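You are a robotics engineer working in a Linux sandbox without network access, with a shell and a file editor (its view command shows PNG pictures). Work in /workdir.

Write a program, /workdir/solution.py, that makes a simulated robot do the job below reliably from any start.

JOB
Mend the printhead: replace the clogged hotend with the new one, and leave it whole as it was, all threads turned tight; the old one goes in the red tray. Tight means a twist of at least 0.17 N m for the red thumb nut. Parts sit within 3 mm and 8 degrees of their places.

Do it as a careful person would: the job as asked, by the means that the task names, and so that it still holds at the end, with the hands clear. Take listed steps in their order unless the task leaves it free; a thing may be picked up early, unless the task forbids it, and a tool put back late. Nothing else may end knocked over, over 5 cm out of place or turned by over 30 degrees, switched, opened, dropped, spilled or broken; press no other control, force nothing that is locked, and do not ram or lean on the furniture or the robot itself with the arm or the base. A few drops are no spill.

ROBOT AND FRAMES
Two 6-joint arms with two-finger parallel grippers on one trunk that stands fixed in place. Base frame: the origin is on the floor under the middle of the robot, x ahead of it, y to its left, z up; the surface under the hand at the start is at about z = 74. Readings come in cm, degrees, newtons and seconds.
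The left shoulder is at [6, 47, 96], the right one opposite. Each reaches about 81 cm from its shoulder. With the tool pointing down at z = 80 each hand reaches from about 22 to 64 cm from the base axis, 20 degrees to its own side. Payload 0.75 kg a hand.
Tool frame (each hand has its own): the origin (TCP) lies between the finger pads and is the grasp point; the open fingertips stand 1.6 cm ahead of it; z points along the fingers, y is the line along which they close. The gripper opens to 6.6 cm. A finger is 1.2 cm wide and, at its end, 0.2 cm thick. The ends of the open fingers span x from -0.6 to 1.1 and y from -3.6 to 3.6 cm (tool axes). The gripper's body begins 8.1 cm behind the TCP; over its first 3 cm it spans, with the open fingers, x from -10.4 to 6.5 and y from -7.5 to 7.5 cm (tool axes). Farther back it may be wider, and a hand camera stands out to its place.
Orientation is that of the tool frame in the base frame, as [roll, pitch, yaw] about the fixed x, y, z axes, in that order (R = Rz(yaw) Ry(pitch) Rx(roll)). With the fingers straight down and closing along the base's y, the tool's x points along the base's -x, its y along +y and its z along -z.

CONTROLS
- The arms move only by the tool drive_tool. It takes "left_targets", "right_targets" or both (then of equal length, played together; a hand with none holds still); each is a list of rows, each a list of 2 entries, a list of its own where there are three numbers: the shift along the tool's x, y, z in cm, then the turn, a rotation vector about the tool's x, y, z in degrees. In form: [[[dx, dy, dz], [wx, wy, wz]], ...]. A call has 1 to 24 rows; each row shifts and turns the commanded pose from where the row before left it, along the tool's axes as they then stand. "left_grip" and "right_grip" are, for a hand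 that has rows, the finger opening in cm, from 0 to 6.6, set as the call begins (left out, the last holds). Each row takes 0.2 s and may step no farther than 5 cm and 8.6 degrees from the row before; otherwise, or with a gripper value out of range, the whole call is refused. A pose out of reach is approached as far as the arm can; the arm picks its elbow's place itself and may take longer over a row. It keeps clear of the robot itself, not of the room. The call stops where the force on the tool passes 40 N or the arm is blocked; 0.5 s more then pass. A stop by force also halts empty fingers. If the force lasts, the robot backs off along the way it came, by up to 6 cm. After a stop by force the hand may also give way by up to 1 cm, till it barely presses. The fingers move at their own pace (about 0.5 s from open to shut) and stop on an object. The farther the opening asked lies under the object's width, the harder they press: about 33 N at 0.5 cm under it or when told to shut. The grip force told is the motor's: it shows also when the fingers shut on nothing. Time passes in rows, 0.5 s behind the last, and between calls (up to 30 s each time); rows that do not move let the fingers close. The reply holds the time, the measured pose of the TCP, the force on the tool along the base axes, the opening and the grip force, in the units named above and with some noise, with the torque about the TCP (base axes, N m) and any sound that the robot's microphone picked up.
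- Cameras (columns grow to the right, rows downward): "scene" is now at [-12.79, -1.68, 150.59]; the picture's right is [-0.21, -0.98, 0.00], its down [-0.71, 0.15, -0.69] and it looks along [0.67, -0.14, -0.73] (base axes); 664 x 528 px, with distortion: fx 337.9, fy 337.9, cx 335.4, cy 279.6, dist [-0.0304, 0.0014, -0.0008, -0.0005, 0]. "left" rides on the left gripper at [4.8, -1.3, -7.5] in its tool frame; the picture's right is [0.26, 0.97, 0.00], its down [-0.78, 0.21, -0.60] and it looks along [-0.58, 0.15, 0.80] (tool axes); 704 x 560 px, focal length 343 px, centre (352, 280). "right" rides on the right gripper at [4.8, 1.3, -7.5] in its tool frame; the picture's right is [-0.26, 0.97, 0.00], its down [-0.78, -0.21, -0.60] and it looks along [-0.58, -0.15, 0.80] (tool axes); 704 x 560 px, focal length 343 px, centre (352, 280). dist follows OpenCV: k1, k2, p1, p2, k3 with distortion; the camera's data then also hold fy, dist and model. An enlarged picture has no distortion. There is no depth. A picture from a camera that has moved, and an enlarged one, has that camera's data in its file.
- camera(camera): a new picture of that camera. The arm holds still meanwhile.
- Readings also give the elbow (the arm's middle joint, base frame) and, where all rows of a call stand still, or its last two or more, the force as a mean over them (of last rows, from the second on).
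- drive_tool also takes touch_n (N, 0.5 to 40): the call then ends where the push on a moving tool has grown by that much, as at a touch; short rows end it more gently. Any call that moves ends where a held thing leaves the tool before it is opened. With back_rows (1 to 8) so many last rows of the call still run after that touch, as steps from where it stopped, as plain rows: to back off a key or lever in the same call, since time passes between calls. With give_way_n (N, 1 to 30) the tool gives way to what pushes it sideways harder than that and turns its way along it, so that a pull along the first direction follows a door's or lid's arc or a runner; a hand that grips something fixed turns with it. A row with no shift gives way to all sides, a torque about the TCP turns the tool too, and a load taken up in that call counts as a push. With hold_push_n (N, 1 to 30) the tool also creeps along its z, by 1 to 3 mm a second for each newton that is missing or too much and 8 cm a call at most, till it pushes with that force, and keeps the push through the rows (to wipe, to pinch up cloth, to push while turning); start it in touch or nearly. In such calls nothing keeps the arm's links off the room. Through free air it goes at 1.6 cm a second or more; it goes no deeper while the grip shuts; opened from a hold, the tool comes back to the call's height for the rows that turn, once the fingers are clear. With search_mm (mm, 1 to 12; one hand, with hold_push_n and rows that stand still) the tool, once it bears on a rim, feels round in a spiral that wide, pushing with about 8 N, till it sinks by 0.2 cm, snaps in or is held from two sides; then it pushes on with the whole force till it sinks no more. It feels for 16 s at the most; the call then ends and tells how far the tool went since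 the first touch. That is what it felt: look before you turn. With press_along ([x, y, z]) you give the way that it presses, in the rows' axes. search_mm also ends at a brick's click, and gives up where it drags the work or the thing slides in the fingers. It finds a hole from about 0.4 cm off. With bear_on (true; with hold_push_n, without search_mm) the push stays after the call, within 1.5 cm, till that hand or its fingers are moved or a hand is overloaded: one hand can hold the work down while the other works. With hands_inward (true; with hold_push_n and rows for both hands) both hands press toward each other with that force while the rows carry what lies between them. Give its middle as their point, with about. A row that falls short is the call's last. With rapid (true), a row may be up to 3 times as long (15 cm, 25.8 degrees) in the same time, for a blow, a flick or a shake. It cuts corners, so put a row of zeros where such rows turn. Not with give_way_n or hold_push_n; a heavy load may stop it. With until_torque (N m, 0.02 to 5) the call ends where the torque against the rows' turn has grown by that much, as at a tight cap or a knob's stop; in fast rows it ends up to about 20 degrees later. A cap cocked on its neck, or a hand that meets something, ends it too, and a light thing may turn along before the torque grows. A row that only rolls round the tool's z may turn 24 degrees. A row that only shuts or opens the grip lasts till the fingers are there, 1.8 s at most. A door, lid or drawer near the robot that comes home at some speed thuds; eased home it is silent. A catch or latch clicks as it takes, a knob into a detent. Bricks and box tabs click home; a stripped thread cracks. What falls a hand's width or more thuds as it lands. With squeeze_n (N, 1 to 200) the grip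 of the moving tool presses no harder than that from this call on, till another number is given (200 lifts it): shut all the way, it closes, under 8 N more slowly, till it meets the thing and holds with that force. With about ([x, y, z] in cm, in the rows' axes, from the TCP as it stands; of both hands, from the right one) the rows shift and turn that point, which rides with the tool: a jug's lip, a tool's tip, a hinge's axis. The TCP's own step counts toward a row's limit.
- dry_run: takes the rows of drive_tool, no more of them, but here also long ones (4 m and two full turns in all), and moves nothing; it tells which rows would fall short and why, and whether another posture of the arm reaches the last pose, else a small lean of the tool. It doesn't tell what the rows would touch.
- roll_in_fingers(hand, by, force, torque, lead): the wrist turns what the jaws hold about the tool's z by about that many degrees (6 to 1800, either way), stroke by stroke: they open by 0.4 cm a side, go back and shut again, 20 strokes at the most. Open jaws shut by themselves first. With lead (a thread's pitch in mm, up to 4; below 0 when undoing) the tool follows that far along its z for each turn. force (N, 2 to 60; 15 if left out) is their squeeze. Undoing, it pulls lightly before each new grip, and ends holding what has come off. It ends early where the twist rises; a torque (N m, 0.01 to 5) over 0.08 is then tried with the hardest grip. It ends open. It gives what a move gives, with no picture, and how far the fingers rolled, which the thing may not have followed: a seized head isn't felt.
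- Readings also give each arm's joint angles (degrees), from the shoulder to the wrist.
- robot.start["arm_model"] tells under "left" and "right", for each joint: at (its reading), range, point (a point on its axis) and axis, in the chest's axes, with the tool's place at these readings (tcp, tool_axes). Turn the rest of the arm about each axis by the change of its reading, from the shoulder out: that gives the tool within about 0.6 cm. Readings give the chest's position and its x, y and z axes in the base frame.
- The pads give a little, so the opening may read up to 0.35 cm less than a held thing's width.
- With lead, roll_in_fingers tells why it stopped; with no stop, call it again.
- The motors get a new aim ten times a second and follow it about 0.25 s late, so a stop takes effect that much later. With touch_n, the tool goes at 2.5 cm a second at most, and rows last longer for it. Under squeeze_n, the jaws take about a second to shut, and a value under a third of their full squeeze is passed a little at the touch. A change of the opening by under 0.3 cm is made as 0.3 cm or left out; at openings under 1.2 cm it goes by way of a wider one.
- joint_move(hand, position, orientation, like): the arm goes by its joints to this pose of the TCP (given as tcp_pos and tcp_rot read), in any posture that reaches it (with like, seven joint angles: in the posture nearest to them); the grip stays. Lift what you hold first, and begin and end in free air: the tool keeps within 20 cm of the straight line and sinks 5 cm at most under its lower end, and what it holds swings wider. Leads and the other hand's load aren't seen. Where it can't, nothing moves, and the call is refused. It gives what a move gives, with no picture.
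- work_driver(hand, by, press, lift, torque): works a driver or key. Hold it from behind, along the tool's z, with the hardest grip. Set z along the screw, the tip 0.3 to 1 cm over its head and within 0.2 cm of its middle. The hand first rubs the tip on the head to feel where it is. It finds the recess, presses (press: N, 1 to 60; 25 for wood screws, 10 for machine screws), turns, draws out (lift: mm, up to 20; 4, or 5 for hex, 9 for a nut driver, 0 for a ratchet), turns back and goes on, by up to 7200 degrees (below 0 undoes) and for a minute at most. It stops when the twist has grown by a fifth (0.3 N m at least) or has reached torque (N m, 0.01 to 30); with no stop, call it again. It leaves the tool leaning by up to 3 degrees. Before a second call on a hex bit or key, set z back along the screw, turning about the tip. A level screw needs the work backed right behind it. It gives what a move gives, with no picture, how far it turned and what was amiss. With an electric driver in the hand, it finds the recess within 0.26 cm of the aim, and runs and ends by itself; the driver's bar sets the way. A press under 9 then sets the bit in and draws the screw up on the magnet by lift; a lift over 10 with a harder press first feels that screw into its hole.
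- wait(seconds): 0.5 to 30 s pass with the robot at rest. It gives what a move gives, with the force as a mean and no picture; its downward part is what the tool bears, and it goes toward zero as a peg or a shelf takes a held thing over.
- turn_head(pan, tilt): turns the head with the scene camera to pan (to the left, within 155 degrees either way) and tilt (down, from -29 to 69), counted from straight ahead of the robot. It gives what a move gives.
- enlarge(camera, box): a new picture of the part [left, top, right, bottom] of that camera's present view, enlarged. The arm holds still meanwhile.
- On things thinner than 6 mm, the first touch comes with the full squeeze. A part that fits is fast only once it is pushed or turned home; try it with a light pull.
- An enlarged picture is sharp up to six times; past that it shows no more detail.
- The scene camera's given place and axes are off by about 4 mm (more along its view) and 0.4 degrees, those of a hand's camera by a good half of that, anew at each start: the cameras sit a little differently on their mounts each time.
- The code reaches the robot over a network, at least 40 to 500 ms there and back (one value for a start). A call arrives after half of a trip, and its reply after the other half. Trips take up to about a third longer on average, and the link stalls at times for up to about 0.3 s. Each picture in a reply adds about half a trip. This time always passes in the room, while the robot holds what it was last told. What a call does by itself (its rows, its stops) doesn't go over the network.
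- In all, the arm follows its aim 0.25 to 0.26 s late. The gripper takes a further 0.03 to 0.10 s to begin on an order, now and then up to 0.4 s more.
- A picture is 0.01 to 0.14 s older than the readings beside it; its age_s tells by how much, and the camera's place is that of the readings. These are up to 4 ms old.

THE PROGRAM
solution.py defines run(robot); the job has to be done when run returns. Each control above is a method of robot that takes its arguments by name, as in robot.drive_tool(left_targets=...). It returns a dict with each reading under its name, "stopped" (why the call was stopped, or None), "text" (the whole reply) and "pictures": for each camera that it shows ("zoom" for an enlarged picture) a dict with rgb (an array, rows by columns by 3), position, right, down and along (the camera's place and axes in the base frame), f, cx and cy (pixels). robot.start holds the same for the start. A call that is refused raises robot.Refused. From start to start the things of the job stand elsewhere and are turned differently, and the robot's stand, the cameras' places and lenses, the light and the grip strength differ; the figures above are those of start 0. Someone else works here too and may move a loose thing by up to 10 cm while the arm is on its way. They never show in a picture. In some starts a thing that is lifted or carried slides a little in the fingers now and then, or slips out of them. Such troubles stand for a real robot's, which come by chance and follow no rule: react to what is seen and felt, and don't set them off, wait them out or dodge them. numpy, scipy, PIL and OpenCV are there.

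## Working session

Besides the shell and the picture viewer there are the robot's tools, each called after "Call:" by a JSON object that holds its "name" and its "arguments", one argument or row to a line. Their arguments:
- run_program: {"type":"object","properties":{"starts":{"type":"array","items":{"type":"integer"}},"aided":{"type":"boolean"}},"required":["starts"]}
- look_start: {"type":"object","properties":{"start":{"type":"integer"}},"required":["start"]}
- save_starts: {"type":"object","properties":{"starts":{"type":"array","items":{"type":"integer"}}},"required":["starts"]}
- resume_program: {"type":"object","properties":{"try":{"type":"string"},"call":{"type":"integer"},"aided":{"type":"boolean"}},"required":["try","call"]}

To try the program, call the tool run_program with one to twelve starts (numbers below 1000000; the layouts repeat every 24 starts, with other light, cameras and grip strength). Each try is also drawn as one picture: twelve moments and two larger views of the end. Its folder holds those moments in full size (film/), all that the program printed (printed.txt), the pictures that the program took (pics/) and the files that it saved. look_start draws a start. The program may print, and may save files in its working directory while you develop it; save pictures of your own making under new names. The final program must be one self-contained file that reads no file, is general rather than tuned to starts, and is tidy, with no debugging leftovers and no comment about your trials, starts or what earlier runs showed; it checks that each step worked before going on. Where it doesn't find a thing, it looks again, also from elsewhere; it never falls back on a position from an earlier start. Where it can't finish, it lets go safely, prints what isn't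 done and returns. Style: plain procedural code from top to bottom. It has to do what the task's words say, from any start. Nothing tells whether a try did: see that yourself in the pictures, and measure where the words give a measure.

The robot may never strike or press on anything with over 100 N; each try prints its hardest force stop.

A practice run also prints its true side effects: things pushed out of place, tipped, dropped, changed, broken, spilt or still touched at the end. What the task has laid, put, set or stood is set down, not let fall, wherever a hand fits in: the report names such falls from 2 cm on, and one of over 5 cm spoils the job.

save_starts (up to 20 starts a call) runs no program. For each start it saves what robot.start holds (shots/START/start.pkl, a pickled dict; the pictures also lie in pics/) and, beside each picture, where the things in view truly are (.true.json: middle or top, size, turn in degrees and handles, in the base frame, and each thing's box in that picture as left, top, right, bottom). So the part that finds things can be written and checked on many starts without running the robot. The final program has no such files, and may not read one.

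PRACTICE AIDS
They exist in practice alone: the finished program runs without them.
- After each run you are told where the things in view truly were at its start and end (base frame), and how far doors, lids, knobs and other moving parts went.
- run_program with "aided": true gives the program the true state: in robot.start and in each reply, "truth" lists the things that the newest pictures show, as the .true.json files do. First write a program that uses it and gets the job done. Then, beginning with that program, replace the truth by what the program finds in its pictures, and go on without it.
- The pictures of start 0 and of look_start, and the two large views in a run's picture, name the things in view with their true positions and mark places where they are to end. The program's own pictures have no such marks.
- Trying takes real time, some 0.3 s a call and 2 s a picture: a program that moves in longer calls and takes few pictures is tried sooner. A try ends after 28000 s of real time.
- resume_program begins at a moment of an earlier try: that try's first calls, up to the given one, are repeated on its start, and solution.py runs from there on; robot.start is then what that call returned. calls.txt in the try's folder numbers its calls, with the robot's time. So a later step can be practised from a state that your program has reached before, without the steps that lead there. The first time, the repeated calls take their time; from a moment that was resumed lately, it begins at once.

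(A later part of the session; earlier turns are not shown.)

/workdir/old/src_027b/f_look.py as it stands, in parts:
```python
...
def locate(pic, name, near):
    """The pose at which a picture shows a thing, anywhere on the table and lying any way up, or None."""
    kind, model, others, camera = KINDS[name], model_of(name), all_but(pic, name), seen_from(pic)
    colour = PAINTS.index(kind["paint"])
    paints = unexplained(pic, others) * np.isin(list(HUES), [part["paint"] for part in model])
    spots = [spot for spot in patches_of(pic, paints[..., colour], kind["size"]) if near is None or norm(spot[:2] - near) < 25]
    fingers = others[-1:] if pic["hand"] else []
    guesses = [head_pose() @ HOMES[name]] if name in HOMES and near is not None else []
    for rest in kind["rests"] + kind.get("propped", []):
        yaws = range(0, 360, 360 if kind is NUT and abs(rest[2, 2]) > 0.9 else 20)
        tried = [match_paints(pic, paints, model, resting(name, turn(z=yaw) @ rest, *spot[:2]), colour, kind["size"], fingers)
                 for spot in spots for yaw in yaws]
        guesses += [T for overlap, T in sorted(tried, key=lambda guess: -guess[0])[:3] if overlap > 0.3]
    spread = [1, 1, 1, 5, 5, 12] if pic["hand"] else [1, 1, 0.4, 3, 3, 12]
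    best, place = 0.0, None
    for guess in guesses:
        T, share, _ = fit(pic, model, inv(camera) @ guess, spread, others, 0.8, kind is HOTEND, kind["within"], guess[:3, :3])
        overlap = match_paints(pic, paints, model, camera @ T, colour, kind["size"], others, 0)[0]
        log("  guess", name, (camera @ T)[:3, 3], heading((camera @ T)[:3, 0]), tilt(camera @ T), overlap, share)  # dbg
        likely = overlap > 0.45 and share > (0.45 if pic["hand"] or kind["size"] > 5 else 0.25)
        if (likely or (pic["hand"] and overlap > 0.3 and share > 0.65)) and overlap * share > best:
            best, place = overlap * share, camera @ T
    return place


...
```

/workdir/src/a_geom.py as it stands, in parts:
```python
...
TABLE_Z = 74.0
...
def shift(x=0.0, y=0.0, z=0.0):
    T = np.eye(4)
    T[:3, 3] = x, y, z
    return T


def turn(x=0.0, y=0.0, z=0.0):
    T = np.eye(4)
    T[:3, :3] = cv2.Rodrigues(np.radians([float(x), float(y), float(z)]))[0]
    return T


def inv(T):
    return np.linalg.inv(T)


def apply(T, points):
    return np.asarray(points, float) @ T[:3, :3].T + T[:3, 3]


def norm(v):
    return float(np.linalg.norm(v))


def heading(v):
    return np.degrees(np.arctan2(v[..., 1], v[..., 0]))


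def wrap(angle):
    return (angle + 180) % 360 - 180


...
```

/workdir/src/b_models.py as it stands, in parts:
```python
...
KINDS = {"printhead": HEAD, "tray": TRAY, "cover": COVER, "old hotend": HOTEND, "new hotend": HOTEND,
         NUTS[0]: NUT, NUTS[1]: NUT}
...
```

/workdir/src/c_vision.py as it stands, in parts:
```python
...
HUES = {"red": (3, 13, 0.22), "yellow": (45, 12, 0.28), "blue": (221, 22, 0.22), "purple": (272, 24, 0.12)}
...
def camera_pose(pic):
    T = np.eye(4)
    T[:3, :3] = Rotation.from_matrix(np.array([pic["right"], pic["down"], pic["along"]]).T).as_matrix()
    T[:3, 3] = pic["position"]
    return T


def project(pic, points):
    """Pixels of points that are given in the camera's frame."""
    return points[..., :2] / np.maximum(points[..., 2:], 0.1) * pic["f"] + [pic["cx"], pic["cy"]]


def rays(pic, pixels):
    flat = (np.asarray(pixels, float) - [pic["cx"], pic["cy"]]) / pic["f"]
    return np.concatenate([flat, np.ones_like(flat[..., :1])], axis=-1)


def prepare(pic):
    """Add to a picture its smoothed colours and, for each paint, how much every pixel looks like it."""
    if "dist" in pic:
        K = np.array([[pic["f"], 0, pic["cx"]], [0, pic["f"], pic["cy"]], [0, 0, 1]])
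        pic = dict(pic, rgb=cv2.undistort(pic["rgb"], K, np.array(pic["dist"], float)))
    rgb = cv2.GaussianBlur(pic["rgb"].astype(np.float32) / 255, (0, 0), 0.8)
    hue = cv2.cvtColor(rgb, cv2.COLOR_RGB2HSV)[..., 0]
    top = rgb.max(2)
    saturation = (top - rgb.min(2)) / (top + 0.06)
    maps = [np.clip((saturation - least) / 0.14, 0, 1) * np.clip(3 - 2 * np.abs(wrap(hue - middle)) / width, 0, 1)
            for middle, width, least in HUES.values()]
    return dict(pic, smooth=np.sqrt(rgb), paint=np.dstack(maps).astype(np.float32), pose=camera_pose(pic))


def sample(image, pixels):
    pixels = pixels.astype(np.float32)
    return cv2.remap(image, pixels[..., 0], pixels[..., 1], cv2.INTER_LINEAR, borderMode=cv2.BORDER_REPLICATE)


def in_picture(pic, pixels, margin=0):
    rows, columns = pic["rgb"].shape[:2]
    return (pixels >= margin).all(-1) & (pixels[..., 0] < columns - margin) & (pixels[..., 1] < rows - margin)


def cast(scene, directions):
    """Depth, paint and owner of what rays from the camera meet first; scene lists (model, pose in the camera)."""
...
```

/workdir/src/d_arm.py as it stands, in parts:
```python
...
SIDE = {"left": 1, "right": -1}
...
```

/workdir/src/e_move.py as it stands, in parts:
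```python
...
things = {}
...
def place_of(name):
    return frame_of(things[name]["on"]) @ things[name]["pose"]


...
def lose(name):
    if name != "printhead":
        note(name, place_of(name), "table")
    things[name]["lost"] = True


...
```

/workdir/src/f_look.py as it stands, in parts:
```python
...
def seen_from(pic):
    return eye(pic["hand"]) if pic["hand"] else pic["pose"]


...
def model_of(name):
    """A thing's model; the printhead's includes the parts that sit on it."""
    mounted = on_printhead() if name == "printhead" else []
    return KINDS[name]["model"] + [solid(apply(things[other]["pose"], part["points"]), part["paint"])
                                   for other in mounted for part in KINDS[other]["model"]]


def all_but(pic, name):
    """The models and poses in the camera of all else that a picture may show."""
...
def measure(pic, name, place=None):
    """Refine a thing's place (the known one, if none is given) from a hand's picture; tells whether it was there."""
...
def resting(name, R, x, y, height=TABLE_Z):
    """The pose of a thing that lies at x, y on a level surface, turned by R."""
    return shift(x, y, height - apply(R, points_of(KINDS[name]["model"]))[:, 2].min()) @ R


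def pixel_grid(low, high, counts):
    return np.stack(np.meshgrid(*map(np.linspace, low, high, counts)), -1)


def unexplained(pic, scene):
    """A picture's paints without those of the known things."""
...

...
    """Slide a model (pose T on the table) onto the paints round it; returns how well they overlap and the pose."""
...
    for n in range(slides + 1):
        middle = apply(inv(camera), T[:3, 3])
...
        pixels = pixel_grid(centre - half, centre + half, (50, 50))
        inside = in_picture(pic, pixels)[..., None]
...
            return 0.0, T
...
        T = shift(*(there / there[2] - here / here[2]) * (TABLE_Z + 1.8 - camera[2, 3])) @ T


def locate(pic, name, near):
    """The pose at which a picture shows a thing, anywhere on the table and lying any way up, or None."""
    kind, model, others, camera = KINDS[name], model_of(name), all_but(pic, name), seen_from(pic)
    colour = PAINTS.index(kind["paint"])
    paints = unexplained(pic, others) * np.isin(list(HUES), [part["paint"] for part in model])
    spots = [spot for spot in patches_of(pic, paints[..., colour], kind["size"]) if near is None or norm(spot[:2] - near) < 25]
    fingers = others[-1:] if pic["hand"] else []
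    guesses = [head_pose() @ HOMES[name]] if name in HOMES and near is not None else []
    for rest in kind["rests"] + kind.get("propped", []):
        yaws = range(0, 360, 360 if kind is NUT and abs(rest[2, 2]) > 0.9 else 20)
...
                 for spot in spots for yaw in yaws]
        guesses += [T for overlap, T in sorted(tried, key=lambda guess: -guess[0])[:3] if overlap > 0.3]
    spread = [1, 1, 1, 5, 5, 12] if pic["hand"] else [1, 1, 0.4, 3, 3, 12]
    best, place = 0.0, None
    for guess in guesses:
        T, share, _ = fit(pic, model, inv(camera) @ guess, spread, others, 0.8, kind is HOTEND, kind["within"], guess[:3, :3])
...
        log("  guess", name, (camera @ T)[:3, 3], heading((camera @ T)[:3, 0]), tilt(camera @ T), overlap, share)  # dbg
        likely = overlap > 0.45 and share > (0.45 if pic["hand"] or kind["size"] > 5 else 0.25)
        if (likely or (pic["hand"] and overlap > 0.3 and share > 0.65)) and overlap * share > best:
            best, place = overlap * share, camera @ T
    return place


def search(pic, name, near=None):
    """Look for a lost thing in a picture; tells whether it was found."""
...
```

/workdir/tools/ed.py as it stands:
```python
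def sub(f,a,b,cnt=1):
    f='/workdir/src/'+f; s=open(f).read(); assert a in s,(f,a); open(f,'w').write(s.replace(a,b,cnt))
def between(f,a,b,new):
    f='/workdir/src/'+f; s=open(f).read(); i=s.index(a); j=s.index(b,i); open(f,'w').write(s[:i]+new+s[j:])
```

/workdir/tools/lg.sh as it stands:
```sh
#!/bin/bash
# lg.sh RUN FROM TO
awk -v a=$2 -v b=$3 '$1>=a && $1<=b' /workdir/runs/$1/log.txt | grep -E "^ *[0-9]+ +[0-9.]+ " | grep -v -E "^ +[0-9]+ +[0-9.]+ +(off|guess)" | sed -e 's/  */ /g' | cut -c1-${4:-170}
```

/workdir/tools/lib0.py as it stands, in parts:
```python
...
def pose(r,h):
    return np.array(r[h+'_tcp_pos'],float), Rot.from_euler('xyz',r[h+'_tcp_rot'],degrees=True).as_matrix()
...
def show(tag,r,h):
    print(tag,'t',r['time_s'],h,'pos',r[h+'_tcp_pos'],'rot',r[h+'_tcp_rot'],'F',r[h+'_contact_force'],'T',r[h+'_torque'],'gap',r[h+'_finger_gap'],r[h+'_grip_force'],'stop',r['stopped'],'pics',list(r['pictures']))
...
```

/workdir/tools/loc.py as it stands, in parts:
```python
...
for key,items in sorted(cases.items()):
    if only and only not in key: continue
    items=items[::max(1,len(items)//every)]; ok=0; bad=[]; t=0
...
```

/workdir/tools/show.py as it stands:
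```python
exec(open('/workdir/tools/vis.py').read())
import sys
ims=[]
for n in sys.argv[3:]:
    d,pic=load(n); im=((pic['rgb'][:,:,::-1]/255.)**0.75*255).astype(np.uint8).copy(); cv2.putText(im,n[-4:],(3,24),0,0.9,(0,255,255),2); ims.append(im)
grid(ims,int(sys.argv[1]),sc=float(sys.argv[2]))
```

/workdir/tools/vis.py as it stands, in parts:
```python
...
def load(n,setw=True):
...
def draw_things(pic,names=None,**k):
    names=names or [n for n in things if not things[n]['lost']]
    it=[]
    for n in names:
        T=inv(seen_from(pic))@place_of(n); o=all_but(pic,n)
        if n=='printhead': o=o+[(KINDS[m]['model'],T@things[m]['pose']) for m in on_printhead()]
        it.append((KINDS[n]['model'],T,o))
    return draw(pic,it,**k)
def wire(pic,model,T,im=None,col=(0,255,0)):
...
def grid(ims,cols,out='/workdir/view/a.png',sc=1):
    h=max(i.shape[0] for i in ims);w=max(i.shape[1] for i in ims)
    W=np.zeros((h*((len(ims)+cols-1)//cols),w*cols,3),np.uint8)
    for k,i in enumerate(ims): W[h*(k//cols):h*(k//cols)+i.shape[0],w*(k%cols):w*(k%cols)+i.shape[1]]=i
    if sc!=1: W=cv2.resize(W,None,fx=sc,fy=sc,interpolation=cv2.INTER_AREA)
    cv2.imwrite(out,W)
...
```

```bash
cd /workdir && cp -r src old/src_027b && python3 - <<'E'
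exec(open('tools/ed.py').read())
between('f_look.py','def match_paints(','def locate(','''def match_paints(pic, paints, model, T, size, others, slides=2):
    """Slide a model (pose T on the table) onto the paints round it; returns how well they overlap and the pose."""
    camera, rim = seen_from(pic), 7
    inner = np.s_[rim:-rim, rim:-rim]
    for n in range(slides + 1):
        middle = apply(inv(camera), T[:3, 3])
        centre, half = project(pic, middle), 2 * size * pic["f"] / max(middle[2], 1)
        pixels = pixel_grid(centre - half, centre + half, (50, 50))
        inside = in_picture(pic, pixels)[..., None]
        seen = sample(paints, pixels) * inside
        _, paint, owner = cast([(model, inv(camera) @ T)] + others, rays(pic, pixels[inner].reshape(-1, 2)))
        drawn = ((paint[:, None] == np.arange(len(HUES))) & (owner[:, None] == 0)).reshape(seen[inner].shape) & inside[inner]
        if min(drawn.sum(), seen.sum()) < 5:
            return 0.0, T
        best = cv2.minMaxLoc(cv2.matchTemplate(cv2.GaussianBlur(seen, (0, 0), 1), np.float32(drawn), cv2.TM_CCORR))[3]
        if n == slides or best == (rim, rim):
            return np.minimum(drawn, seen[inner]).sum() / np.maximum(drawn, seen[inner]).sum(), T
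        there, here = rays(pic, [centre + (np.array(best) - rim) * 2 * half / 49, centre]) @ camera[:3, :3].T
        T = shift(*(there / there[2] - here / here[2]) * (TABLE_Z + 1.8 - camera[2, 3])) @ T


''')
sub('f_look.py','*spot[:2]), colour, kind["size"], fingers)','*spot[:2]), kind["size"], fingers)')
sub('f_look.py','camera @ T, colour, kind["size"], others, 0)','camera @ T, kind["size"], others, 0)')
E
cat > /tmp/t4.py <<'E'
exec(open('/workdir/tools/vis.py').read())
def debug_measure(pic, name, expected, T, share): print('  measure',share,(seen_from(pic)@T)[:3,3],heading((seen_from(pic)@T)[:3,0]))
ims=[]
for n,name in [('023_start21/p049','tray'),('025_start40/p044','tray'),('027_start24/p044','tray'),('023_start21/p039','cover'),('023_start28/p039','cover'),('027_start24/p075','cover')]:
    d,pic=load(n); print(n); measure(pic,name); T=place_of(name); im=draw_things(pic,[name]); lose(name)
    P=locate(pic,name,None)
    paints=unexplained(pic,all_but(pic,name)); print('  true overlap',match_paints(pic,paints*np.isin(list(HUES),[KINDS[name]['paint']]),model_of(name),T,KINDS[name]['size'],all_but(pic,name),0)[0])
    if P is not None: wire(pic,KINDS[name]['model'],inv(seen_from(pic))@P,im,(255,255,0))
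    ims+=[im]
grid(ims,3,sc=0.6)
E
python3 /tmp/t4.py | cut -c1-150
```

```text
023_start21/p049
  measure 1.0 [ 43.16 -15.43  73.93] 80.69085379613779
  guess tray [ 42.8  -17.61  73.92] 80.68 0.20 0.91 0.97
  guess tray [ 42.82 -17.51  73.92] -99.33 0.21 0.93 0.96
  guess tray [ 42.8  -17.61  73.92] 80.68 0.21 0.91 0.97
  true overlap 0.9478763
025_start40/p044
  measure 1.0 [ 51.74 -17.96  74.15] -64.74320778121047
  guess tray [ 53.19 -21.03  74.13] 115.27 0.46 0.89 0.94
  guess tray [ 53.19 -21.03  74.13] -64.73 0.47 0.89 0.94
  guess tray [ 53.18 -21.01  74.13] 115.25 0.47 0.88 0.95
  true overlap 0.90495354
027_start24/p044
  measure 1.0 [ 40.18 -12.46  74.04] 120.69159777954827
  guess tray [ 41.35 -14.44  74.05] 120.72 0.32 0.82 0.64
  guess tray [ 41.26 -14.28  74.05] -59.27 0.30 0.83 0.65
  guess tray [ 42.14 -12.79  74.11] 30.91 0.81 0.70 0.39
  true overlap 0.85809845
023_start21/p039
  measure 0.875 [31.53 10.47 76.58] -119.84376392526688
  guess cover [35.95  8.05 76.47] 61.34 2.33 0.50 0.28
  guess cover [35.17  7.61 76.7 ] 51.15 1.50 0.43 0.11
  guess cover [36.22  9.42 76.25] 74.95 1.06 0.35 0.07
  guess cover [36.85  8.16 77.25] 58.79 46.36 0.59 0.30
  guess cover [37.58  9.24 77.26] 76.08 53.11 0.48 0.11
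  guess cover [34.68 10.03 76.01] -120.33 55.30 0.32 0.26
  guess cover [35.1   9.27 77.72] -121.06 92.05 0.38 0.12
  guess cover [36.92  8.14 77.06] -120.47 153.06 0.47 0.19
  guess cover [34.59 10.59 76.78] 59.43 151.68 0.33 0.22
  guess cover [34.61  9.93 77.03] 39.37 151.09 0.31 0.11
  guess cover [36.06  8.03 77.69] -118.86 177.85 0.39 0.42
  guess cover [34.42 10.71 75.91] 42.72 178.99 0.36 0.19
  guess cover [35.71 10.48 76.37] 20.85 178.97 0.37 0.15
  guess cover [33.37  9.24 76.08] -121.80 91.99 0.47 0.42
  guess cover [33.18 10.6  75.51] 60.63 88.54 0.36 0.22
  guess cover [33.47  8.74 75.91] -137.70 90.48 0.34 0.21
  guess cover [33.17  9.28 75.1 ] -122.30 74.29 0.50 0.47
  guess cover [33.37  9.35 75.16] 60.79 78.76 0.41 0.40
  guess cover [32.69  9.28 76.1 ] -138.64 75.50 0.37 0.15
  guess cover [33.4  10.75 76.53] -88.04 84.83 0.34 0.19
  guess cover [33.03 10.69 76.32] -69.81 85.05 0.29 0.19
  guess cover [32.87  8.91 76.19] -154.56 87.54 0.31 0.17
  guess cover [32.39  6.3  76.63] -32.56 51.05 0.29 0.51
  guess cover [35.54  8.59 77.06] 38.23 50.64 0.30 0.07
  guess cover [35.32  9.56 77.26] 102.39 48.39 0.36 0.11
  guess cover [35.78 10.38 77.08] 121.37 51.14 0.34 0.17
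  true overlap 0.76310384
023_start28/p039
  measure 0.8551181102362204 [ 56.4  -36.97  76.39] -89.93460602947582
  guess cover [ 61.05 -38.17  76.45] 86.72 1.59 0.51 0.16
  guess cover [ 61.55 -37.81  75.76] 91.11 1.25 0.53 0.21
  guess cover [ 60.74 -38.67  76.78] -22.06 1.19 0.32 0.07
  guess cover [ 62.58 -38.    76.86] 80.99 54.45 0.62 0.10
  guess cover [ 62.59 -37.6   76.67] 96.96 53.32 0.61 0.12
  guess cover [ 58.72 -37.95  76.91] -88.55 51.96 0.42 0.24
  guess cover [ 59.47 -37.83  77.6 ] -95.31 92.30 0.36 0.06
  guess cover [ 59.23 -37.47  78.47] -84.46 87.50 0.38 0.14
  guess cover [ 61.86 -38.05  76.92] -93.24 152.27 0.46 0.19
  guess cover [ 62.86 -37.73  76.83] -89.52 152.32 0.43 0.26
  guess cover [ 59.9  -38.59  76.88] 120.81 152.20 0.39 0.18
  guess cover [ 62.4  -38.09  75.98] -92.98 178.30 0.51 0.16
  guess cover [ 61.48 -37.01  77.48] -90.11 178.77 0.44 0.45
  guess cover [ 58.96 -38.86  76.32] 116.49 179.80 0.35 0.13
  guess cover [ 58.37 -37.76  75.96] -91.53 86.91 0.49 0.28
  guess cover [ 58.98 -38.46  75.53] -88.84 91.23 0.52 0.20
  guess cover [ 57.3  -36.98  75.76] 90.08 93.71 0.43 0.43
  guess cover [ 58.57 -38.45  75.32] -90.09 81.94 0.51 0.23
  guess cover [ 58.72 -37.74  74.93] -90.55 79.43 0.50 0.27
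  guess cover [ 58.65 -38.24  75.2 ] 90.50 75.35 0.41 0.16
  guess cover [ 58.16 -36.63  76.09] -71.41 84.23 0.36 0.15
  guess cover [ 57.56 -36.43  76.39] -51.78 84.19 0.31 0.16
  guess cover [ 58.32 -36.06  76.85] -84.65 84.56 0.34 0.19
  guess cover [ 58.39 -37.87  77.13] -87.10 85.16 0.38 0.17
  guess cover [ 58.33 -38.45  76.15] -114.70 84.55 0.41 0.17
  guess cover [ 57.62 -37.95  76.78] -127.40 85.76 0.36 0.17
  guess cover [ 60.12 -38.05  77.6 ] 52.93 48.90 0.44 0.10
  guess cover [ 59.56 -38.5   77.51] 40.76 45.97 0.40 0.18
  guess cover [ 57.36 -36.77  76.96] 177.36 46.41 0.35 0.38
  guess cover [ 58.83 -35.19  76.67] -169.13 53.22 0.37 0.33
  guess cover [ 60.86 -36.78  77.1 ] 115.08 49.77 0.38 0.14
  guess cover [ 59.49 -35.25  77.07] 165.13 50.23 0.34 0.17
  true overlap 0.9082746
027_start24/p075
  measure 0.8638573743922204 [31.61 17.97 76.55] -60.30525695912589
  guess cover [35.6  21.44 75.91] 119.02 1.04 0.53 0.19
  guess cover [34.89 21.57 76.6 ] 129.27 1.55 0.51 0.10
  guess cover [35.77 20.05 76.67] 113.82 1.53 0.51 0.19
  guess cover [36.3  21.29 77.22] 117.63 45.05 0.66 0.29
  guess cover [36.21 22.2  77.13] 131.58 55.54 0.61 0.11
  guess cover [33.22 19.85 76.84] -59.90 55.53 0.39 0.25
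  guess cover [34.32 20.3  77.69] -59.06 92.06 0.40 0.12
  guess cover [33.57 21.07 77.5 ] -51.53 91.44 0.34 0.10
  guess cover [35.92 21.6  77.03] -57.53 152.08 0.42 0.18
  guess cover [33.41 21.41 76.86] 101.94 152.79 0.38 0.14
  guess cover [35.56 22.94 76.86] -43.21 152.25 0.42 0.10
  guess cover [36.19 21.27 76.92] -58.44 179.11 0.47 0.19
  guess cover [35.5  22.12 76.05] -46.82 178.40 0.38 0.10
  guess cover [33.37 21.5  76.38] 83.54 179.71 0.39 0.12
  guess cover [33.36 20.02 75.52] -59.50 89.70 0.51 0.22
  guess cover [33.64 20.36 75.15] -43.55 88.22 0.43 0.14
  guess cover [33.7  20.35 75.95] 77.14 89.76 0.36 0.06
  guess cover [32.87 19.22 75.68] -60.31 77.27 0.48 0.24
  guess cover [33.03 20.2  75.27] 117.95 74.56 0.40 0.14
  guess cover [32.7  19.71 75.73] -45.56 77.20 0.43 0.12
  guess cover [32.15 19.77 76.65] -26.92 84.25 0.37 0.20
  guess cover [32.46 20.34 76.69] -50.43 83.42 0.38 0.15
  guess cover [32.03 19.32 76.81] -12.67 82.27 0.31 0.18
  guess cover [34.   21.14 76.45] 113.83 85.55 0.33 0.11
  guess cover [32.71 20.81 76.49] 133.02 83.05 0.32 0.07
  guess cover [33.25 18.56 75.65] -90.72 85.23 0.32 0.15
  guess cover [34.11 20.76 77.07] -20.66 48.34 0.35 0.13
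  guess cover [34.77 19.85 77.  ] 80.72 50.93 0.32 0.11
  guess cover [33.85 21.65 77.51] 96.64 47.52 0.32 0.07
  guess cover [34.27 21.19 77.01] 160.00 48.94 0.40 0.06
  guess cover [33.28 21.99 76.57] -173.13 45.23 0.37 0.18
  guess cover [35.33 20.76 76.81] 139.09 48.95 0.34 0.14
  true overlap 0.88849586
```

View /workdir/view/a.png

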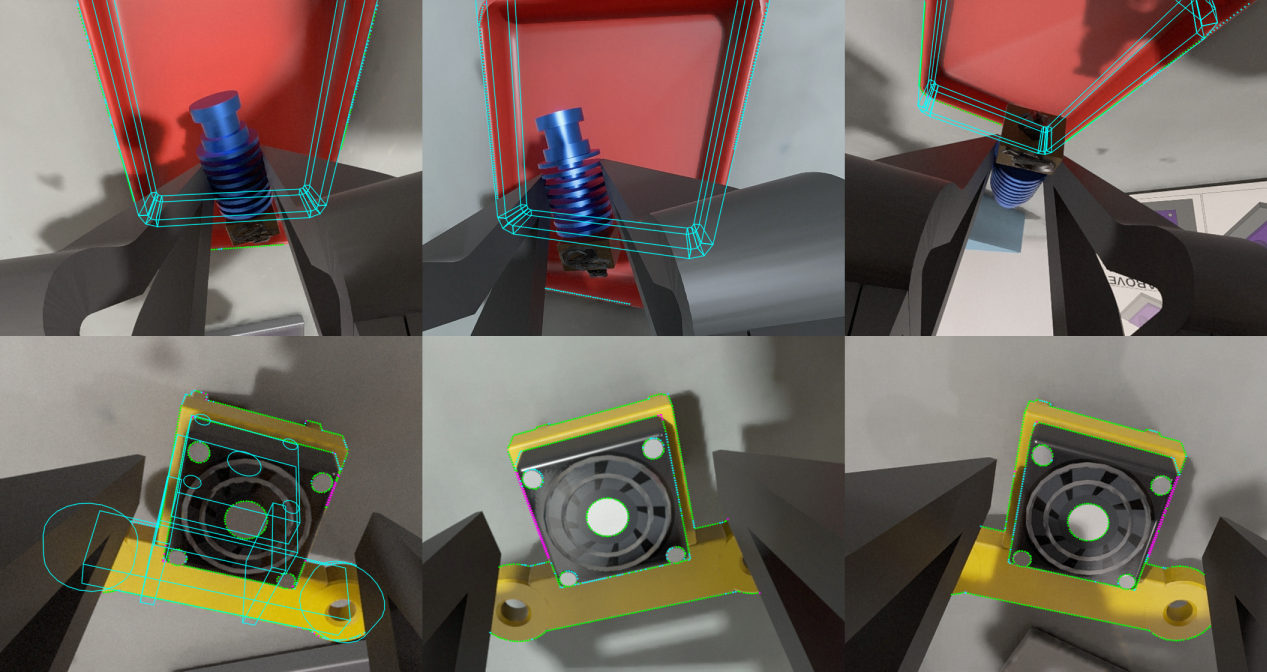

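```bash
cd /workdir && python3 - <<'E'
exec(open('tools/ed.py').read())
between('f_look.py','def match_paints(','def locate(','''def paints_round(pic, paints, model, T, size, others):
    """A coarse grid of pixels round a model at pose T, the paints seen there and those that the model would show."""
    T = inv(seen_from(pic)) @ T
    centre, half = project(pic, T[:3, 3]), 2.4 * size * pic["f"] / max(T[2, 3], 1)
    pixels = pixel_grid(centre - half, centre + half, (60, 60))
    _, paint, owner = (v.reshape(60, 60, 1) for v in cast([(model, T)] + others, rays(pic, pixels.reshape(-1, 2))))
    drawn = (paint == np.arange(len(HUES))) & (owner == 0)
    return pixels, sample(paints, pixels) * in_picture(pic, pixels)[..., None], np.float32(drawn)


def slide_onto(pic, paints, model, T, size):
    """Slide a model over the table, from pose T, to where it covers most of the paints round it."""
    camera, rim = seen_from(pic), 12
    for _ in range(2):
        pixels, seen, drawn = paints_round(pic, paints, model, T, size, [])
        scores = cv2.matchTemplate(cv2.GaussianBlur(seen, (0, 0), 1), drawn[rim:-rim, rim:-rim], cv2.TM_CCORR)
        column, row = cv2.minMaxLoc(scores)[3]
        there, here = rays(pic, pixels[30, 30] + [pixels[row, column] - pixels[rim, rim], (0, 0)]) @ camera[:3, :3].T
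        T = shift(*(there / there[2] - here / here[2]) * (TABLE_Z + 1.8 - camera[2, 3])) @ T
    return T


def overlap_of(pic, paints, model, T, size, others):
    """How well a model at pose T matches the paints round it, from 0 to 1."""
    pixels, seen, drawn = (v[12:-12, 12:-12] for v in paints_round(pic, paints, model, T, size, others))
    drawn = drawn * in_picture(pic, pixels)[..., None]
    return np.minimum(drawn, seen).sum() / (np.maximum(drawn, seen).sum() + 1)


''')
sub('f_look.py','''        tried = [match_paints(pic, paints, model, resting(name, turn(z=yaw) @ rest, *spot[:2]), kind["size"], fingers)
                 for spot in spots for yaw in yaws]
        guesses += [T for overlap, T in sorted(tried, key=lambda guess: -guess[0])[:3] if overlap > 0.3]
''','''        tried = [slide_onto(pic, paints, model, resting(name, turn(z=yaw) @ rest, *spot[:2]), kind["size"])
                 for spot in spots for yaw in yaws]
        overlaps = np.array([overlap_of(pic, paints, model, T, kind["size"], fingers) for T in tried])
        guesses += [tried[k] for k in np.argsort(-overlaps)[:3] if overlaps[k] > 0.3]
''')
sub('f_look.py','overlap = match_paints(pic, paints, model, camera @ T, kind["size"], others, 0)[0]','overlap = overlap_of(pic, paints, model, camera @ T, kind["size"], others)')
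E
sed -i 's/if only and only not in key: continue/if only and not re.search(only,key): continue/' tools/loc.py
(python3 tools/loc.py - 25 'cover table|nut table|tray' > /tmp/l0.txt 2>&1 &  python3 tools/loc.py - 25 'hotend table|^printhead' > /tmp/l2.txt 2>&1; wait); cat /tmp/l0.txt /tmp/l2.txt
```

```text
cover table            25/25  3.6s each
nut table              25/25  0.6s each
tray table             20/23  0.3s each 024_start30/p049 024_start36/p051(1.4) 027_start24/p044
new hotend table       47/47  2.2s each
old hotend table       25/28  2.4s each 025_start39/p043(0.9) 027_start24/p046(1.3) 027_start37/p043(1.1)
printhead far          25/27  0.5s each 023_start29/p007(1.5) 025_start41/p003(1.1)
printhead printhead    26/26  0.6s each
```

```bash
cd /workdir && cat > tools/loc2.py <<'E'
# locate in the head camera's pictures against the truth
exec(open('/workdir/tools/vis.py').read())
import time,collections
log=lambda *a:None
if sys.argv[1]!='-': exec(open(sys.argv[1]).read()); log=lambda *a:None
res=collections.defaultdict(list)
TN={'printhead':'printhead','tray':'red tray','new hotend':'new hotend','old hotend':'clogged hotend','cover':'fan cover','first nut':'nut','second nut':'nut'}
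for run in sorted(glob.glob('/workdir/runs/02[3-9]_*')):
    fs=[f for f in sorted(glob.glob(run+'/p[0-9]*.pkl')) if pickle.load(open(f,'rb'))['pic'].get('hand') is None][:5]
    for f in fs:
        d,pic=load(f)
        if not d['truth']: continue
        for name in ['printhead','tray','new hotend','cover','first nut','second nut','old hotend']:
            d,pic=load(f)
            if things[name]['on']!='table' and name!='printhead': continue
            tr=[np.array(t['centre']) for t in d['truth'] if 'centre' in t and t['name'].endswith(TN[name])]
            if not tr: continue
            near=None if things[name]['lost'] else place_of(name)[:2,3]
            lose(name); t0=time.process_time(); P=locate(pic,name,near)
            e=99 if P is None else min(norm((P[:3,3]-c)[:2]) for c in tr)
            res[name].append((e,f[14:-4],time.process_time()-t0))
for k,v in res.items(): print(k,len(v),'median %.1f'%np.median([x[0] for x in v]),'t %.1f'%np.mean([x[2] for x in v]),'bad',[(round(x[0],1),x[1]) for x in v if x[0]>3.3])
E
(python3 tools/loc2.py - > /tmp/l0.txt 2>&1 &  python3 tools/loc2.py old/src_027b/f_look.py > /tmp/l2.txt 2>&1; wait); cat /tmp/l0.txt; echo; cat /tmp/l2.txt
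```

```text
printhead 80 median 0.5 t 0.3 bad []
tray 66 median 0.6 t 0.2 bad []
new hotend 37 median 0.8 t 1.2 bad []
old hotend 50 median 0.7 t 1.4 bad []
cover 9 median 1.0 t 2.4 bad []
first nut 9 median 0.8 t 0.3 bad []
second nut 10 median 0.8 t 0.3 bad [(3.7, '027_start24/p048'), (3.7, '027_start24/p051'), (3.7, '027_start24/p054'), (3.7, '027_start24/p057')]

printhead 80 median 0.5 t 0.2 bad []
tray 66 median 0.6 t 0.1 bad []
new hotend 37 median 0.8 t 0.4 bad []
old hotend 50 median 0.7 t 0.5 bad []
cover 9 median 1.0 t 0.9 bad []
first nut 9 median 0.8 t 0.1 bad []
second nut 10 median 0.8 t 0.1 bad []
```

```bash
cd /workdir && cat > tools/wb.py <<'E'
# shares of measure with a variant of the code; usage: wb.py VARIANT OUT
exec(open('/workdir/tools/vis.py').read())
import re,time,collections
log=lambda *a:None
last=[None]
def debug_measure(pic,name,expected,T,share): last[0]=(share,seen_from(pic)@T)
if sys.argv[1]!='-': exec(open(sys.argv[1]).read())
out={}; k=0
for run in sorted(glob.glob('/workdir/runs/02[3-9]_*')):
    todo={};p=None
    for l in open(run+'/log.txt'):
        m=re.search(r'\[(p\d+)\]',l)
        if m: p=m.group(1); todo[p]=[]
        if 'guess' in l: p=None
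        m=re.search(r'measure (.*) (table|printhead|left|right) ([\d.]+) innov',l)
        if m and p: todo[p].append((m.group(1),float(m.group(3))))
    for p,items in list(todo.items())[:130]:
        k+=1
        if not items or (min(s for _,s in items)>0.72 and k%6): continue
        d,pic=load(run+'/'+p+'.pkl')
        for name,share in items:
            on=things[name]['on']; measure(pic,name); out[run[14:],p,name,'hand' if on in SIDE else on]=last[0]
pickle.dump(out,open(sys.argv[2],'wb'))
E
cat > /tmp/v3.py <<'E'
def prepare(pic):
    if "dist" in pic:
        K = np.array([[pic["f"], 0, pic["cx"]], [0, pic["f"], pic["cy"]], [0, 0, 1]])
        pic = dict(pic, rgb=cv2.undistort(pic["rgb"], K, np.array(pic["dist"], float)))
    rgb = cv2.GaussianBlur(pic["rgb"].astype(np.float32) / 255, (0, 0), 0.8)
    few = rgb[::8, ::8].reshape(-1, 3)
    grey = few[(few.min(1) > 0.75 * few.max(1)) & (few.min(1) > 0.1) & (few.max(1) < 0.97)]
    rgb /= np.median(np.r_[grey / grey.mean(1, keepdims=True), np.ones((100, 3))], axis=0).astype(np.float32)
    hue = cv2.cvtColor(rgb, cv2.COLOR_RGB2HSV)[..., 0]
    top = rgb.max(2)
    saturation = (top - rgb.min(2)) / (top + 0.06)
    maps = [np.clip((saturation - least) / 0.14, 0, 1) * np.clip(3 - 2 * np.abs(wrap(hue - middle)) / width, 0, 1)
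            for middle, width, least in HUES.values()]
    return dict(pic, smooth=np.sqrt(rgb), paint=np.dstack(maps).astype(np.float32), pose=camera_pose(pic))
E
cat > tools/wbc.py <<'E'
import pickle,sys,numpy as np,collections
a,b=[pickle.load(open(f,'rb')) for f in sys.argv[1:3]]
g=collections.defaultdict(list)
for k in a:
    if k in b: g[('nut' if 'nut' in k[2] else k[2],k[3])].append((a[k][0],b[k][0],np.linalg.norm((a[k][1]-b[k][1])[:3,3]),k[:2]))
for k,v in sorted(g.items()):
    A,B,D=(np.array([x[i] for x in v]) for i in range(3))
    print('%-28s n=%3d  mean %.3f -> %.3f  p5 %.2f -> %.2f  <0.6: %d -> %d  moved p90 %.3f'%(k,len(v),A.mean(),B.mean(),np.percentile(A,5),np.percentile(B,5),(A<0.6).sum(),(B<0.6).sum(),np.percentile(D,90)),[(x[3],round(x[0],2),round(x[1],2)) for x in v if x[1]<x[0]-0.1][:3])
E
(python3 tools/wb.py - /tmp/w0.pkl > /tmp/l0.txt 2>&1 &  python3 tools/wb.py /tmp/v3.py /tmp/w1.pkl > /tmp/l2.txt 2>&1; wait); cat /tmp/l0.txt /tmp/l2.txt | tail; python3 tools/wbc.py /tmp/w0.pkl /tmp/w1.pkl
```

```text
('cover', 'hand')            n= 29  mean 0.851 -> 0.850  p5 0.46 -> 0.46  <0.6: 2 -> 2  moved p90 0.002 []
('cover', 'printhead')       n=  8  mean 0.913 -> 0.925  p5 0.81 -> 0.85  <0.6: 0 -> 0  moved p90 0.005 []
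('cover', 'table')           n= 12  mean 0.712 -> 0.712  p5 0.08 -> 0.08  <0.6: 3 -> 3  moved p90 0.024 []
('new hotend', 'hand')       n= 29  mean 0.797 -> 0.803  p5 0.65 -> 0.64  <0.6: 1 -> 0  moved p90 0.005 []
('new hotend', 'printhead')  n=  9  mean 0.716 -> 0.722  p5 0.67 -> 0.68  <0.6: 0 -> 0  moved p90 0.004 []
('new hotend', 'table')      n=  8  mean 0.771 -> 0.760  p5 0.31 -> 0.31  <0.6: 1 -> 1  moved p90 0.011 []
('nut', 'hand')              n= 33  mean 0.874 -> 0.870  p5 0.77 -> 0.78  <0.6: 0 -> 0  moved p90 0.031 []
('nut', 'printhead')         n=113  mean 0.982 -> 0.984  p5 0.94 -> 0.94  <0.6: 0 -> 0  moved p90 0.032 []
('nut', 'table')             n= 53  mean 0.905 -> 0.907  p5 0.44 -> 0.44  <0.6: 3 -> 3  moved p90 0.041 []
('old hotend', 'hand')       n= 25  mean 0.853 -> 0.857  p5 0.67 -> 0.66  <0.6: 0 -> 0  moved p90 0.006 []
('old hotend', 'printhead')  n= 18  mean 0.702 -> 0.719  p5 0.61 -> 0.67  <0.6: 0 -> 0  moved p90 0.017 []
('old hotend', 'table')      n= 17  mean 0.891 -> 0.894  p5 0.80 -> 0.79  <0.6: 0 -> 0  moved p90 0.006 []
('printhead', 'printhead')   n=248  mean 0.900 -> 0.913  p5 0.69 -> 0.78  <0.6: 9 -> 8  moved p90 0.006 []
('tray', 'table')            n= 10  mean 0.869 -> 0.876  p5 0.40 -> 0.40  <0.6: 1 -> 1  moved p90 0.010 []
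```

```bash
cd /workdir && python3 - <<'E'
exec(open('tools/ed.py').read())
sub('c_vision.py','''(0, 0), 0.8)
    hue =''','''(0, 0), 0.8)
    few = rgb[::8, ::8].reshape(-1, 3)
    grey = few[(few.min(1) > 0.75 * few.max(1)) & (few.min(1) > 0.1) & (few.max(1) < 0.97)]
    rgb /= np.median(np.r_[grey / grey.mean(1, keepdims=True), np.ones((100, 3))], axis=0).astype(np.float32)
    hue =''')
sub('c_vision.py','"""Add to a picture its smoothed colours and, for each paint, how much every pixel looks like it."""','"""Add to a picture its smoothed, white-balanced colours and, for each paint, how much every pixel looks like it."""')
import pickle
b=pickle.load(open('/tmp/w1.pkl','rb'))
for k,v in sorted(b.items(),key=lambda kv:kv[1][0]):
    if v[0]<0.66: print(k,round(v[0],2))
E
tools/lg.sh 027_start52 0 2000 200 | grep -n -i -E "mishap|checkpoint" | head -30
```

```text
('023_start29', 'p076', 'first nut', 'table') 0.0
('024_start31', 'p067', 'first nut', 'table') 0.0
('027_start27', 'p078', 'second nut', 'table') 0.0
('025_start37', 'p048', 'tray', 'table') 0.01
('027_start52', 'p061', 'cover', 'table') 0.06
('025_start38', 'p058', 'cover', 'table') 0.09
('023_start28', 'p048', 'new hotend', 'table') 0.09
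('027_start47', 'p007', 'printhead', 'printhead') 0.19
('027_start47', 'p023', 'printhead', 'printhead') 0.2
('027_start47', 'p031', 'printhead', 'printhead') 0.2
('027_start47', 'p015', 'printhead', 'printhead') 0.2
('027_start47', 'p019', 'printhead', 'printhead') 0.2
('027_start47', 'p027', 'printhead', 'printhead') 0.2
('027_start47', 'p003', 'printhead', 'printhead') 0.2
('027_start47', 'p011', 'printhead', 'printhead') 0.2
('027_start52', 'p059', 'cover', 'hand') 0.29
('027_start52', 'p060', 'cover', 'hand') 0.31
('025_start38', 'p059', 'cover', 'table') 0.43
('023_start21', 'p059', 'new hotend', 'hand') 0.61
('024_start31', 'p042', 'old hotend', 'hand') 0.62
('027_start37', 'p038', 'old hotend', 'printhead') 0.64
('027_start27', 'p055', 'new hotend', 'hand') 0.64
('023_start26', 'p053', 'new hotend', 'hand') 0.65
4: 5 5.4 == checkpoint step1 cpu 1 find the things
17: 13 18.4 == checkpoint step2 cpu 2 get the right hand ready
31: 22 34.2 == checkpoint step3 cpu 3 get the left hand ready
119: 87 149.6 == checkpoint off first nut cpu 6 
134: 98 163.1 == checkpoint step4 cpu 6 take off the first nut
201: 144 252.1 == checkpoint off second nut cpu 8 
215: 154 264.4 == checkpoint step5 cpu 9 take off the second nut
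248: 177 292.3 == checkpoint step6 cpu 9 take off the cover
289: 205 321.6 == checkpoint step7 cpu 11 put the old hotend in the tray
316: 224 350.7 == checkpoint over new hotend cpu 14 
349: 246 371.2 == checkpoint step8 cpu 15 fit the new hotend
367: 259 389.2 MISHAP the cover is not seen in the fingers Traceback (most recent call last):
380: 267 401.5 MISHAP the cover is not where it was Traceback (most recent call last):
443: 317 464.9 == checkpoint over cover cpu 28 
475: 340 487.4 == checkpoint step9 cpu 29 fit the cover
508: 363 514.8 == checkpoint over first nut cpu 30 
607: 435 613.4 == checkpoint step10 cpu 32 tighten the first nut
640: 458 641.9 == checkpoint over second nut cpu 33 
718: 508 729.7 == checkpoint step11 cpu 36 tighten the second nut
738: 523 749.5 == checkpoint step12 cpu 37 put the printhead back
743: 531 758.1 == checkpoint step13 cpu 37 check the tray
```

```bash
cd /workdir && sed -n 349,445p runs/027_start52/log.txt | grep -v "  off \|guess" | cut -c1-190; python3 tools/show.py 3 0.55 027_start52/p057 027_start52/p058 027_start52/p059 027_start52/p060 027_start52/p061 027_start52/p062
```

```text
 164  276.7   r 3  pos [37.77 -3.57 80.48] spin 8 F [0.2, 0.7, -5.1] Tz 0.02 gap 3.45 18N  
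 165  278.3   r 5  pos [37.79 -3.55 82.75] spin 9 F [0.3, 0.5, -4.5] Tz 0.03 gap 3.45 19N  
 166  278.3 [p037]
 166  278.3    measure cover right 0.94 innov [-0.09  0.1   0.09  0.07 -0.02 -0.34] ('home', [-0.03, 0.09, 3.09, 0.43, 0.06, -0.49])
 167  279.7   r 3  pos [37.74 -3.57 85.39] spin 9 F [0.8, 0.9, -4.8] Tz 0.02 gap 3.45 19N  
 168  283.3   r 15  pos [ 61.51 -34.66  85.24] spin 11 F [-12.5, -2.9, -0.1] Tz -0.04 gap 3.45 19N  
 169  284.5   r 3  pos [ 61.31 -33.86  81.04] spin 11 F [1.5, -0.2, 2.6] Tz -0.03 gap 3.45 19N  
 170  284.5 [p038]
 170  284.5    measure cover right 0.96 innov [ 0.    0.01 -0.02  0.14  0.01  0.02] [ 61.34 -33.83  79.74]
 171  285.9   r 3  pos [ 61.33 -34.41  79.24] spin 11 F [-10.9, -3.7, 1.4] Tz -0.02 gap 3.45 19N  
 172  287.3   r 4  pos [ 61.55 -34.35  78.15] spin 11 F [-8.2, -1.7, 1.7] Tz 0.04 gap 3.45 19N  
 173  288.1   r 1  pos [ 61.52 -34.35  77.69] spin 11 F [1.1, -0.3, 2.2] Tz -0.03 gap 3.45 19N  
 174  288.9   r 1  pos [ 61.59 -34.37  77.61] spin 11 F [-12.0, -2.3, 3.8] Tz -0.03 gap 3.45 20N  
 174  288.9 set down at [ 0.12  0.15 -0.23]
 175  290.7   r 1 {'right_grip': 4.470000000000001} pos [ 61.6  -34.41  77.6 ] spin 11 F [-4.1, -1.4, 0.2] Tz 0.00 gap 4.45 0N  
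 176  292.3   r 5  pos [ 61.68 -34.4   80.92] spin 11 F [1.5, -1.0, -4.6] Tz -0.01 gap 4.45 0N  
 177  292.3 [p039]
 177  292.3    measure cover table 0.95 innov [ 0.01 -0.02  0.01 -0.11  0.01  0.19] [ 61.6  -34.35  76.33]
 177  292.3 == checkpoint step6 cpu 9 take off the cover
 178  293.3   r 1  pos [ 61.64 -34.51  81.96] spin 11 F [2.5, 0.1, -4.5] Tz 0.01 gap 4.45 0N  
 179  295.7   r 9 {'right_grip': 6.6} pos [ 42.15 -23.91  89.23] spin 2 F [7.3, 5.1, -2.3] Tz 0.08 gap 6.60 0N  
 180  295.7 [p040]
 180  295.7    measure tray table 0.88 innov [-0.    0.    0.06  0.19  0.39 -0.02] [ 50.47 -22.76  74.06]
 180  295.7 hold old hotend right 2.10 0.00 lean 0.00 0.00 [ 50.47 -22.76  75.49] tilt 0.00 0.00
 181  298.6   r 9 {'right_grip': 6.6} pos [37.84 -3.56 84.28] spin 10 F [-6.1, -7.9, 0.0] Tz 0.01 gap 6.60 0N  
 182  298.6 [p041]
 182  298.6    measure printhead printhead 0.96 innov [ 0.01  0.06 -0.02  0.06  0.13 -0.04] [38.6  -2.8  73.98]
 182  298.6    measure old hotend printhead 0.79 innov [ 0.01  0.05  0.02  0.79 -1.35  0.58] ('home', [0.01, 0.05, 0.02, 0.79, -1.35, 0.58])
 183  300.1   r 1 {'right_grip': 3.1} pos [37.96 -3.59 81.42] spin 10 F [0.5, 1.2, 2.8] Tz 0.00 gap 3.31 0N  
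 184  300.1 [p042]
 184  300.1    measure printhead printhead 0.95 innov [-0.02 -0.05  0.03 -0.07  0.04  0.1 ] [38.55 -2.84 74.03]
 184  300.1    measure old hotend printhead 0.82 innov [ 0.   -0.    0.   -0.04 -0.31 -0.21] ('home', [0.01, 0.05, 0.02, 0.75, -1.65, 0.36])
 185  301.2   r 1  pos [37.91 -3.51 80.88] spin 10 F [-0.1, 0.0, 3.5] Tz 0.00 gap 3.08 0N  
 186  302.8   r 5  pos [37.85 -3.62 78.47] spin 10 F [-2.9, -3.6, 1.6] Tz -0.02 gap 3.08 0N  
 187  303.5   r 1  pos [38.02 -3.34 78.66] spin 10 F [6.7, 8.6, -3.2] Tz -0.03 gap 3.08 0N  
 188  304.4   r 1  pos [37.78 -3.43 78.54] spin 10 F [-2.4, -3.4, 1.7] Tz 0.01 gap 3.08 0N  
 189  305.2   r 1  pos [37.75 -3.48 78.46] spin 10 F [-1.8, -2.9, -1.5] Tz -0.01 gap 3.08 0N  
 190  306.2   r 1 {'squeeze_n': 200, 'right_grip': 0.0} pos [37.79 -3.45 78.51] spin 10 F [-0.3, 0.4, -0.1] Tz -0.03 gap 2.05 33N  
 191  307.4   r 3  pos [37.86 -3.34 79.6 ] spin 10 F [1.0, 2.3, -5.2] Tz 0.02 gap 2.05 33N  
 192  309.0   r 5  pos [37.86 -3.41 81.96] spin 10 F [3.3, 2.9, -4.5] Tz 0.02 gap 2.05 33N  
 193  309.0 [p043]
 193  309.0    measure old hotend right 0.96 innov [-0.1   0.03 -0.03 -0.91  1.44 -1.61] ('home', [-0.09, 0.1, 3.41, 0.25, -0.11, -1.42])
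 194  310.0   r 1  pos [37.86 -3.44 83.78] spin 10 F [0.9, 1.4, -4.5] Tz -0.01 gap 2.05 34N  
 195  312.4   r 9  pos [ 50.42 -22.81  83.71] spin 4 F [-7.6, -3.7, 0.1] Tz -0.01 gap 2.05 33N  
 196  312.4 [p044]
 196  312.4    measure tray table 1.00 innov [ 0.02 -0.1  -0.1  -0.08 -0.01  0.34] [ 50.57 -22.76  73.9 ]
 196  312.4    measure old hotend right 0.81 innov [ 0.   -0.   -0.   -0.    0.57  0.15] [ 50.49 -22.81  82.57]
 197  313.9   r 3  pos [ 50.34 -22.6   79.87] spin 4 F [1.3, 0.3, 2.3] Tz -0.03 gap 2.05 33N  
 198  313.9 [p045]
 198  313.9    measure old hotend right 0.82 innov [ 0.    0.    0.    0.18 -0.2   0.06] [ 50.44 -22.62  78.75]
 199  315.3   r 3  pos [ 50.39 -22.68  77.88] spin 4 F [0.5, 0.9, 2.9] Tz 0.05 gap 2.05 33N  
 200  316.6   r 4  pos [ 50.57 -22.59  76.93] spin 5 F [-5.8, -3.3, 1.9] Tz 0.02 gap 2.05 32N  
 201  317.4   r 1  pos [ 50.51 -22.6   76.63] spin 5 F [2.7, 1.4, 1.1] Tz 0.07 gap 2.05 33N  
 202  318.2   r 1  pos [ 50.51 -22.63  76.46] spin 5 F [-7.3, -4.1, 7.4] Tz 0.03 gap 2.05 33N  
 202  318.2 set down at [ 0.04  0.14 -0.16]
 203  320.0   r 1 {'right_grip': 3.1} pos [ 50.49 -22.65  76.46] spin 5 F [-2.6, -1.3, -1.0] Tz 0.03 gap 3.06 0N  
 204  321.6   r 5  pos [ 50.5  -22.54  80.12] spin 5 F [2.3, 0.9, -4.5] Tz 0.00 gap 3.06 0N  
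 205  321.6 [p046]
 205  321.6    measure old hotend table 0.92 innov [ 0.33 -0.03 -0.03 -0.03 14.26  0.  ] [ 50.72 -22.93  75.31]
 205  321.6 == checkpoint step7 cpu 11 put the old hotend in the tray
 206  323.8   r 6  pos [ 50.46 -22.51  89.01] spin 5 F [0.7, 0.0, -4.4] Tz -0.04 gap 3.06 0N  
 207  326.4   r 10  pos [ 27.81 -42.26 102.13] spin 11 F [4.6, 1.8, 1.7] Tz -0.04 gap 3.06 0N  
 208  329.2   l 11 {'left_grip': 6.6} pos [40.95 25.71 83.15] spin 0 F [-5.1, 3.7, 1.2] Tz 0.06 gap 6.59 0N  
```

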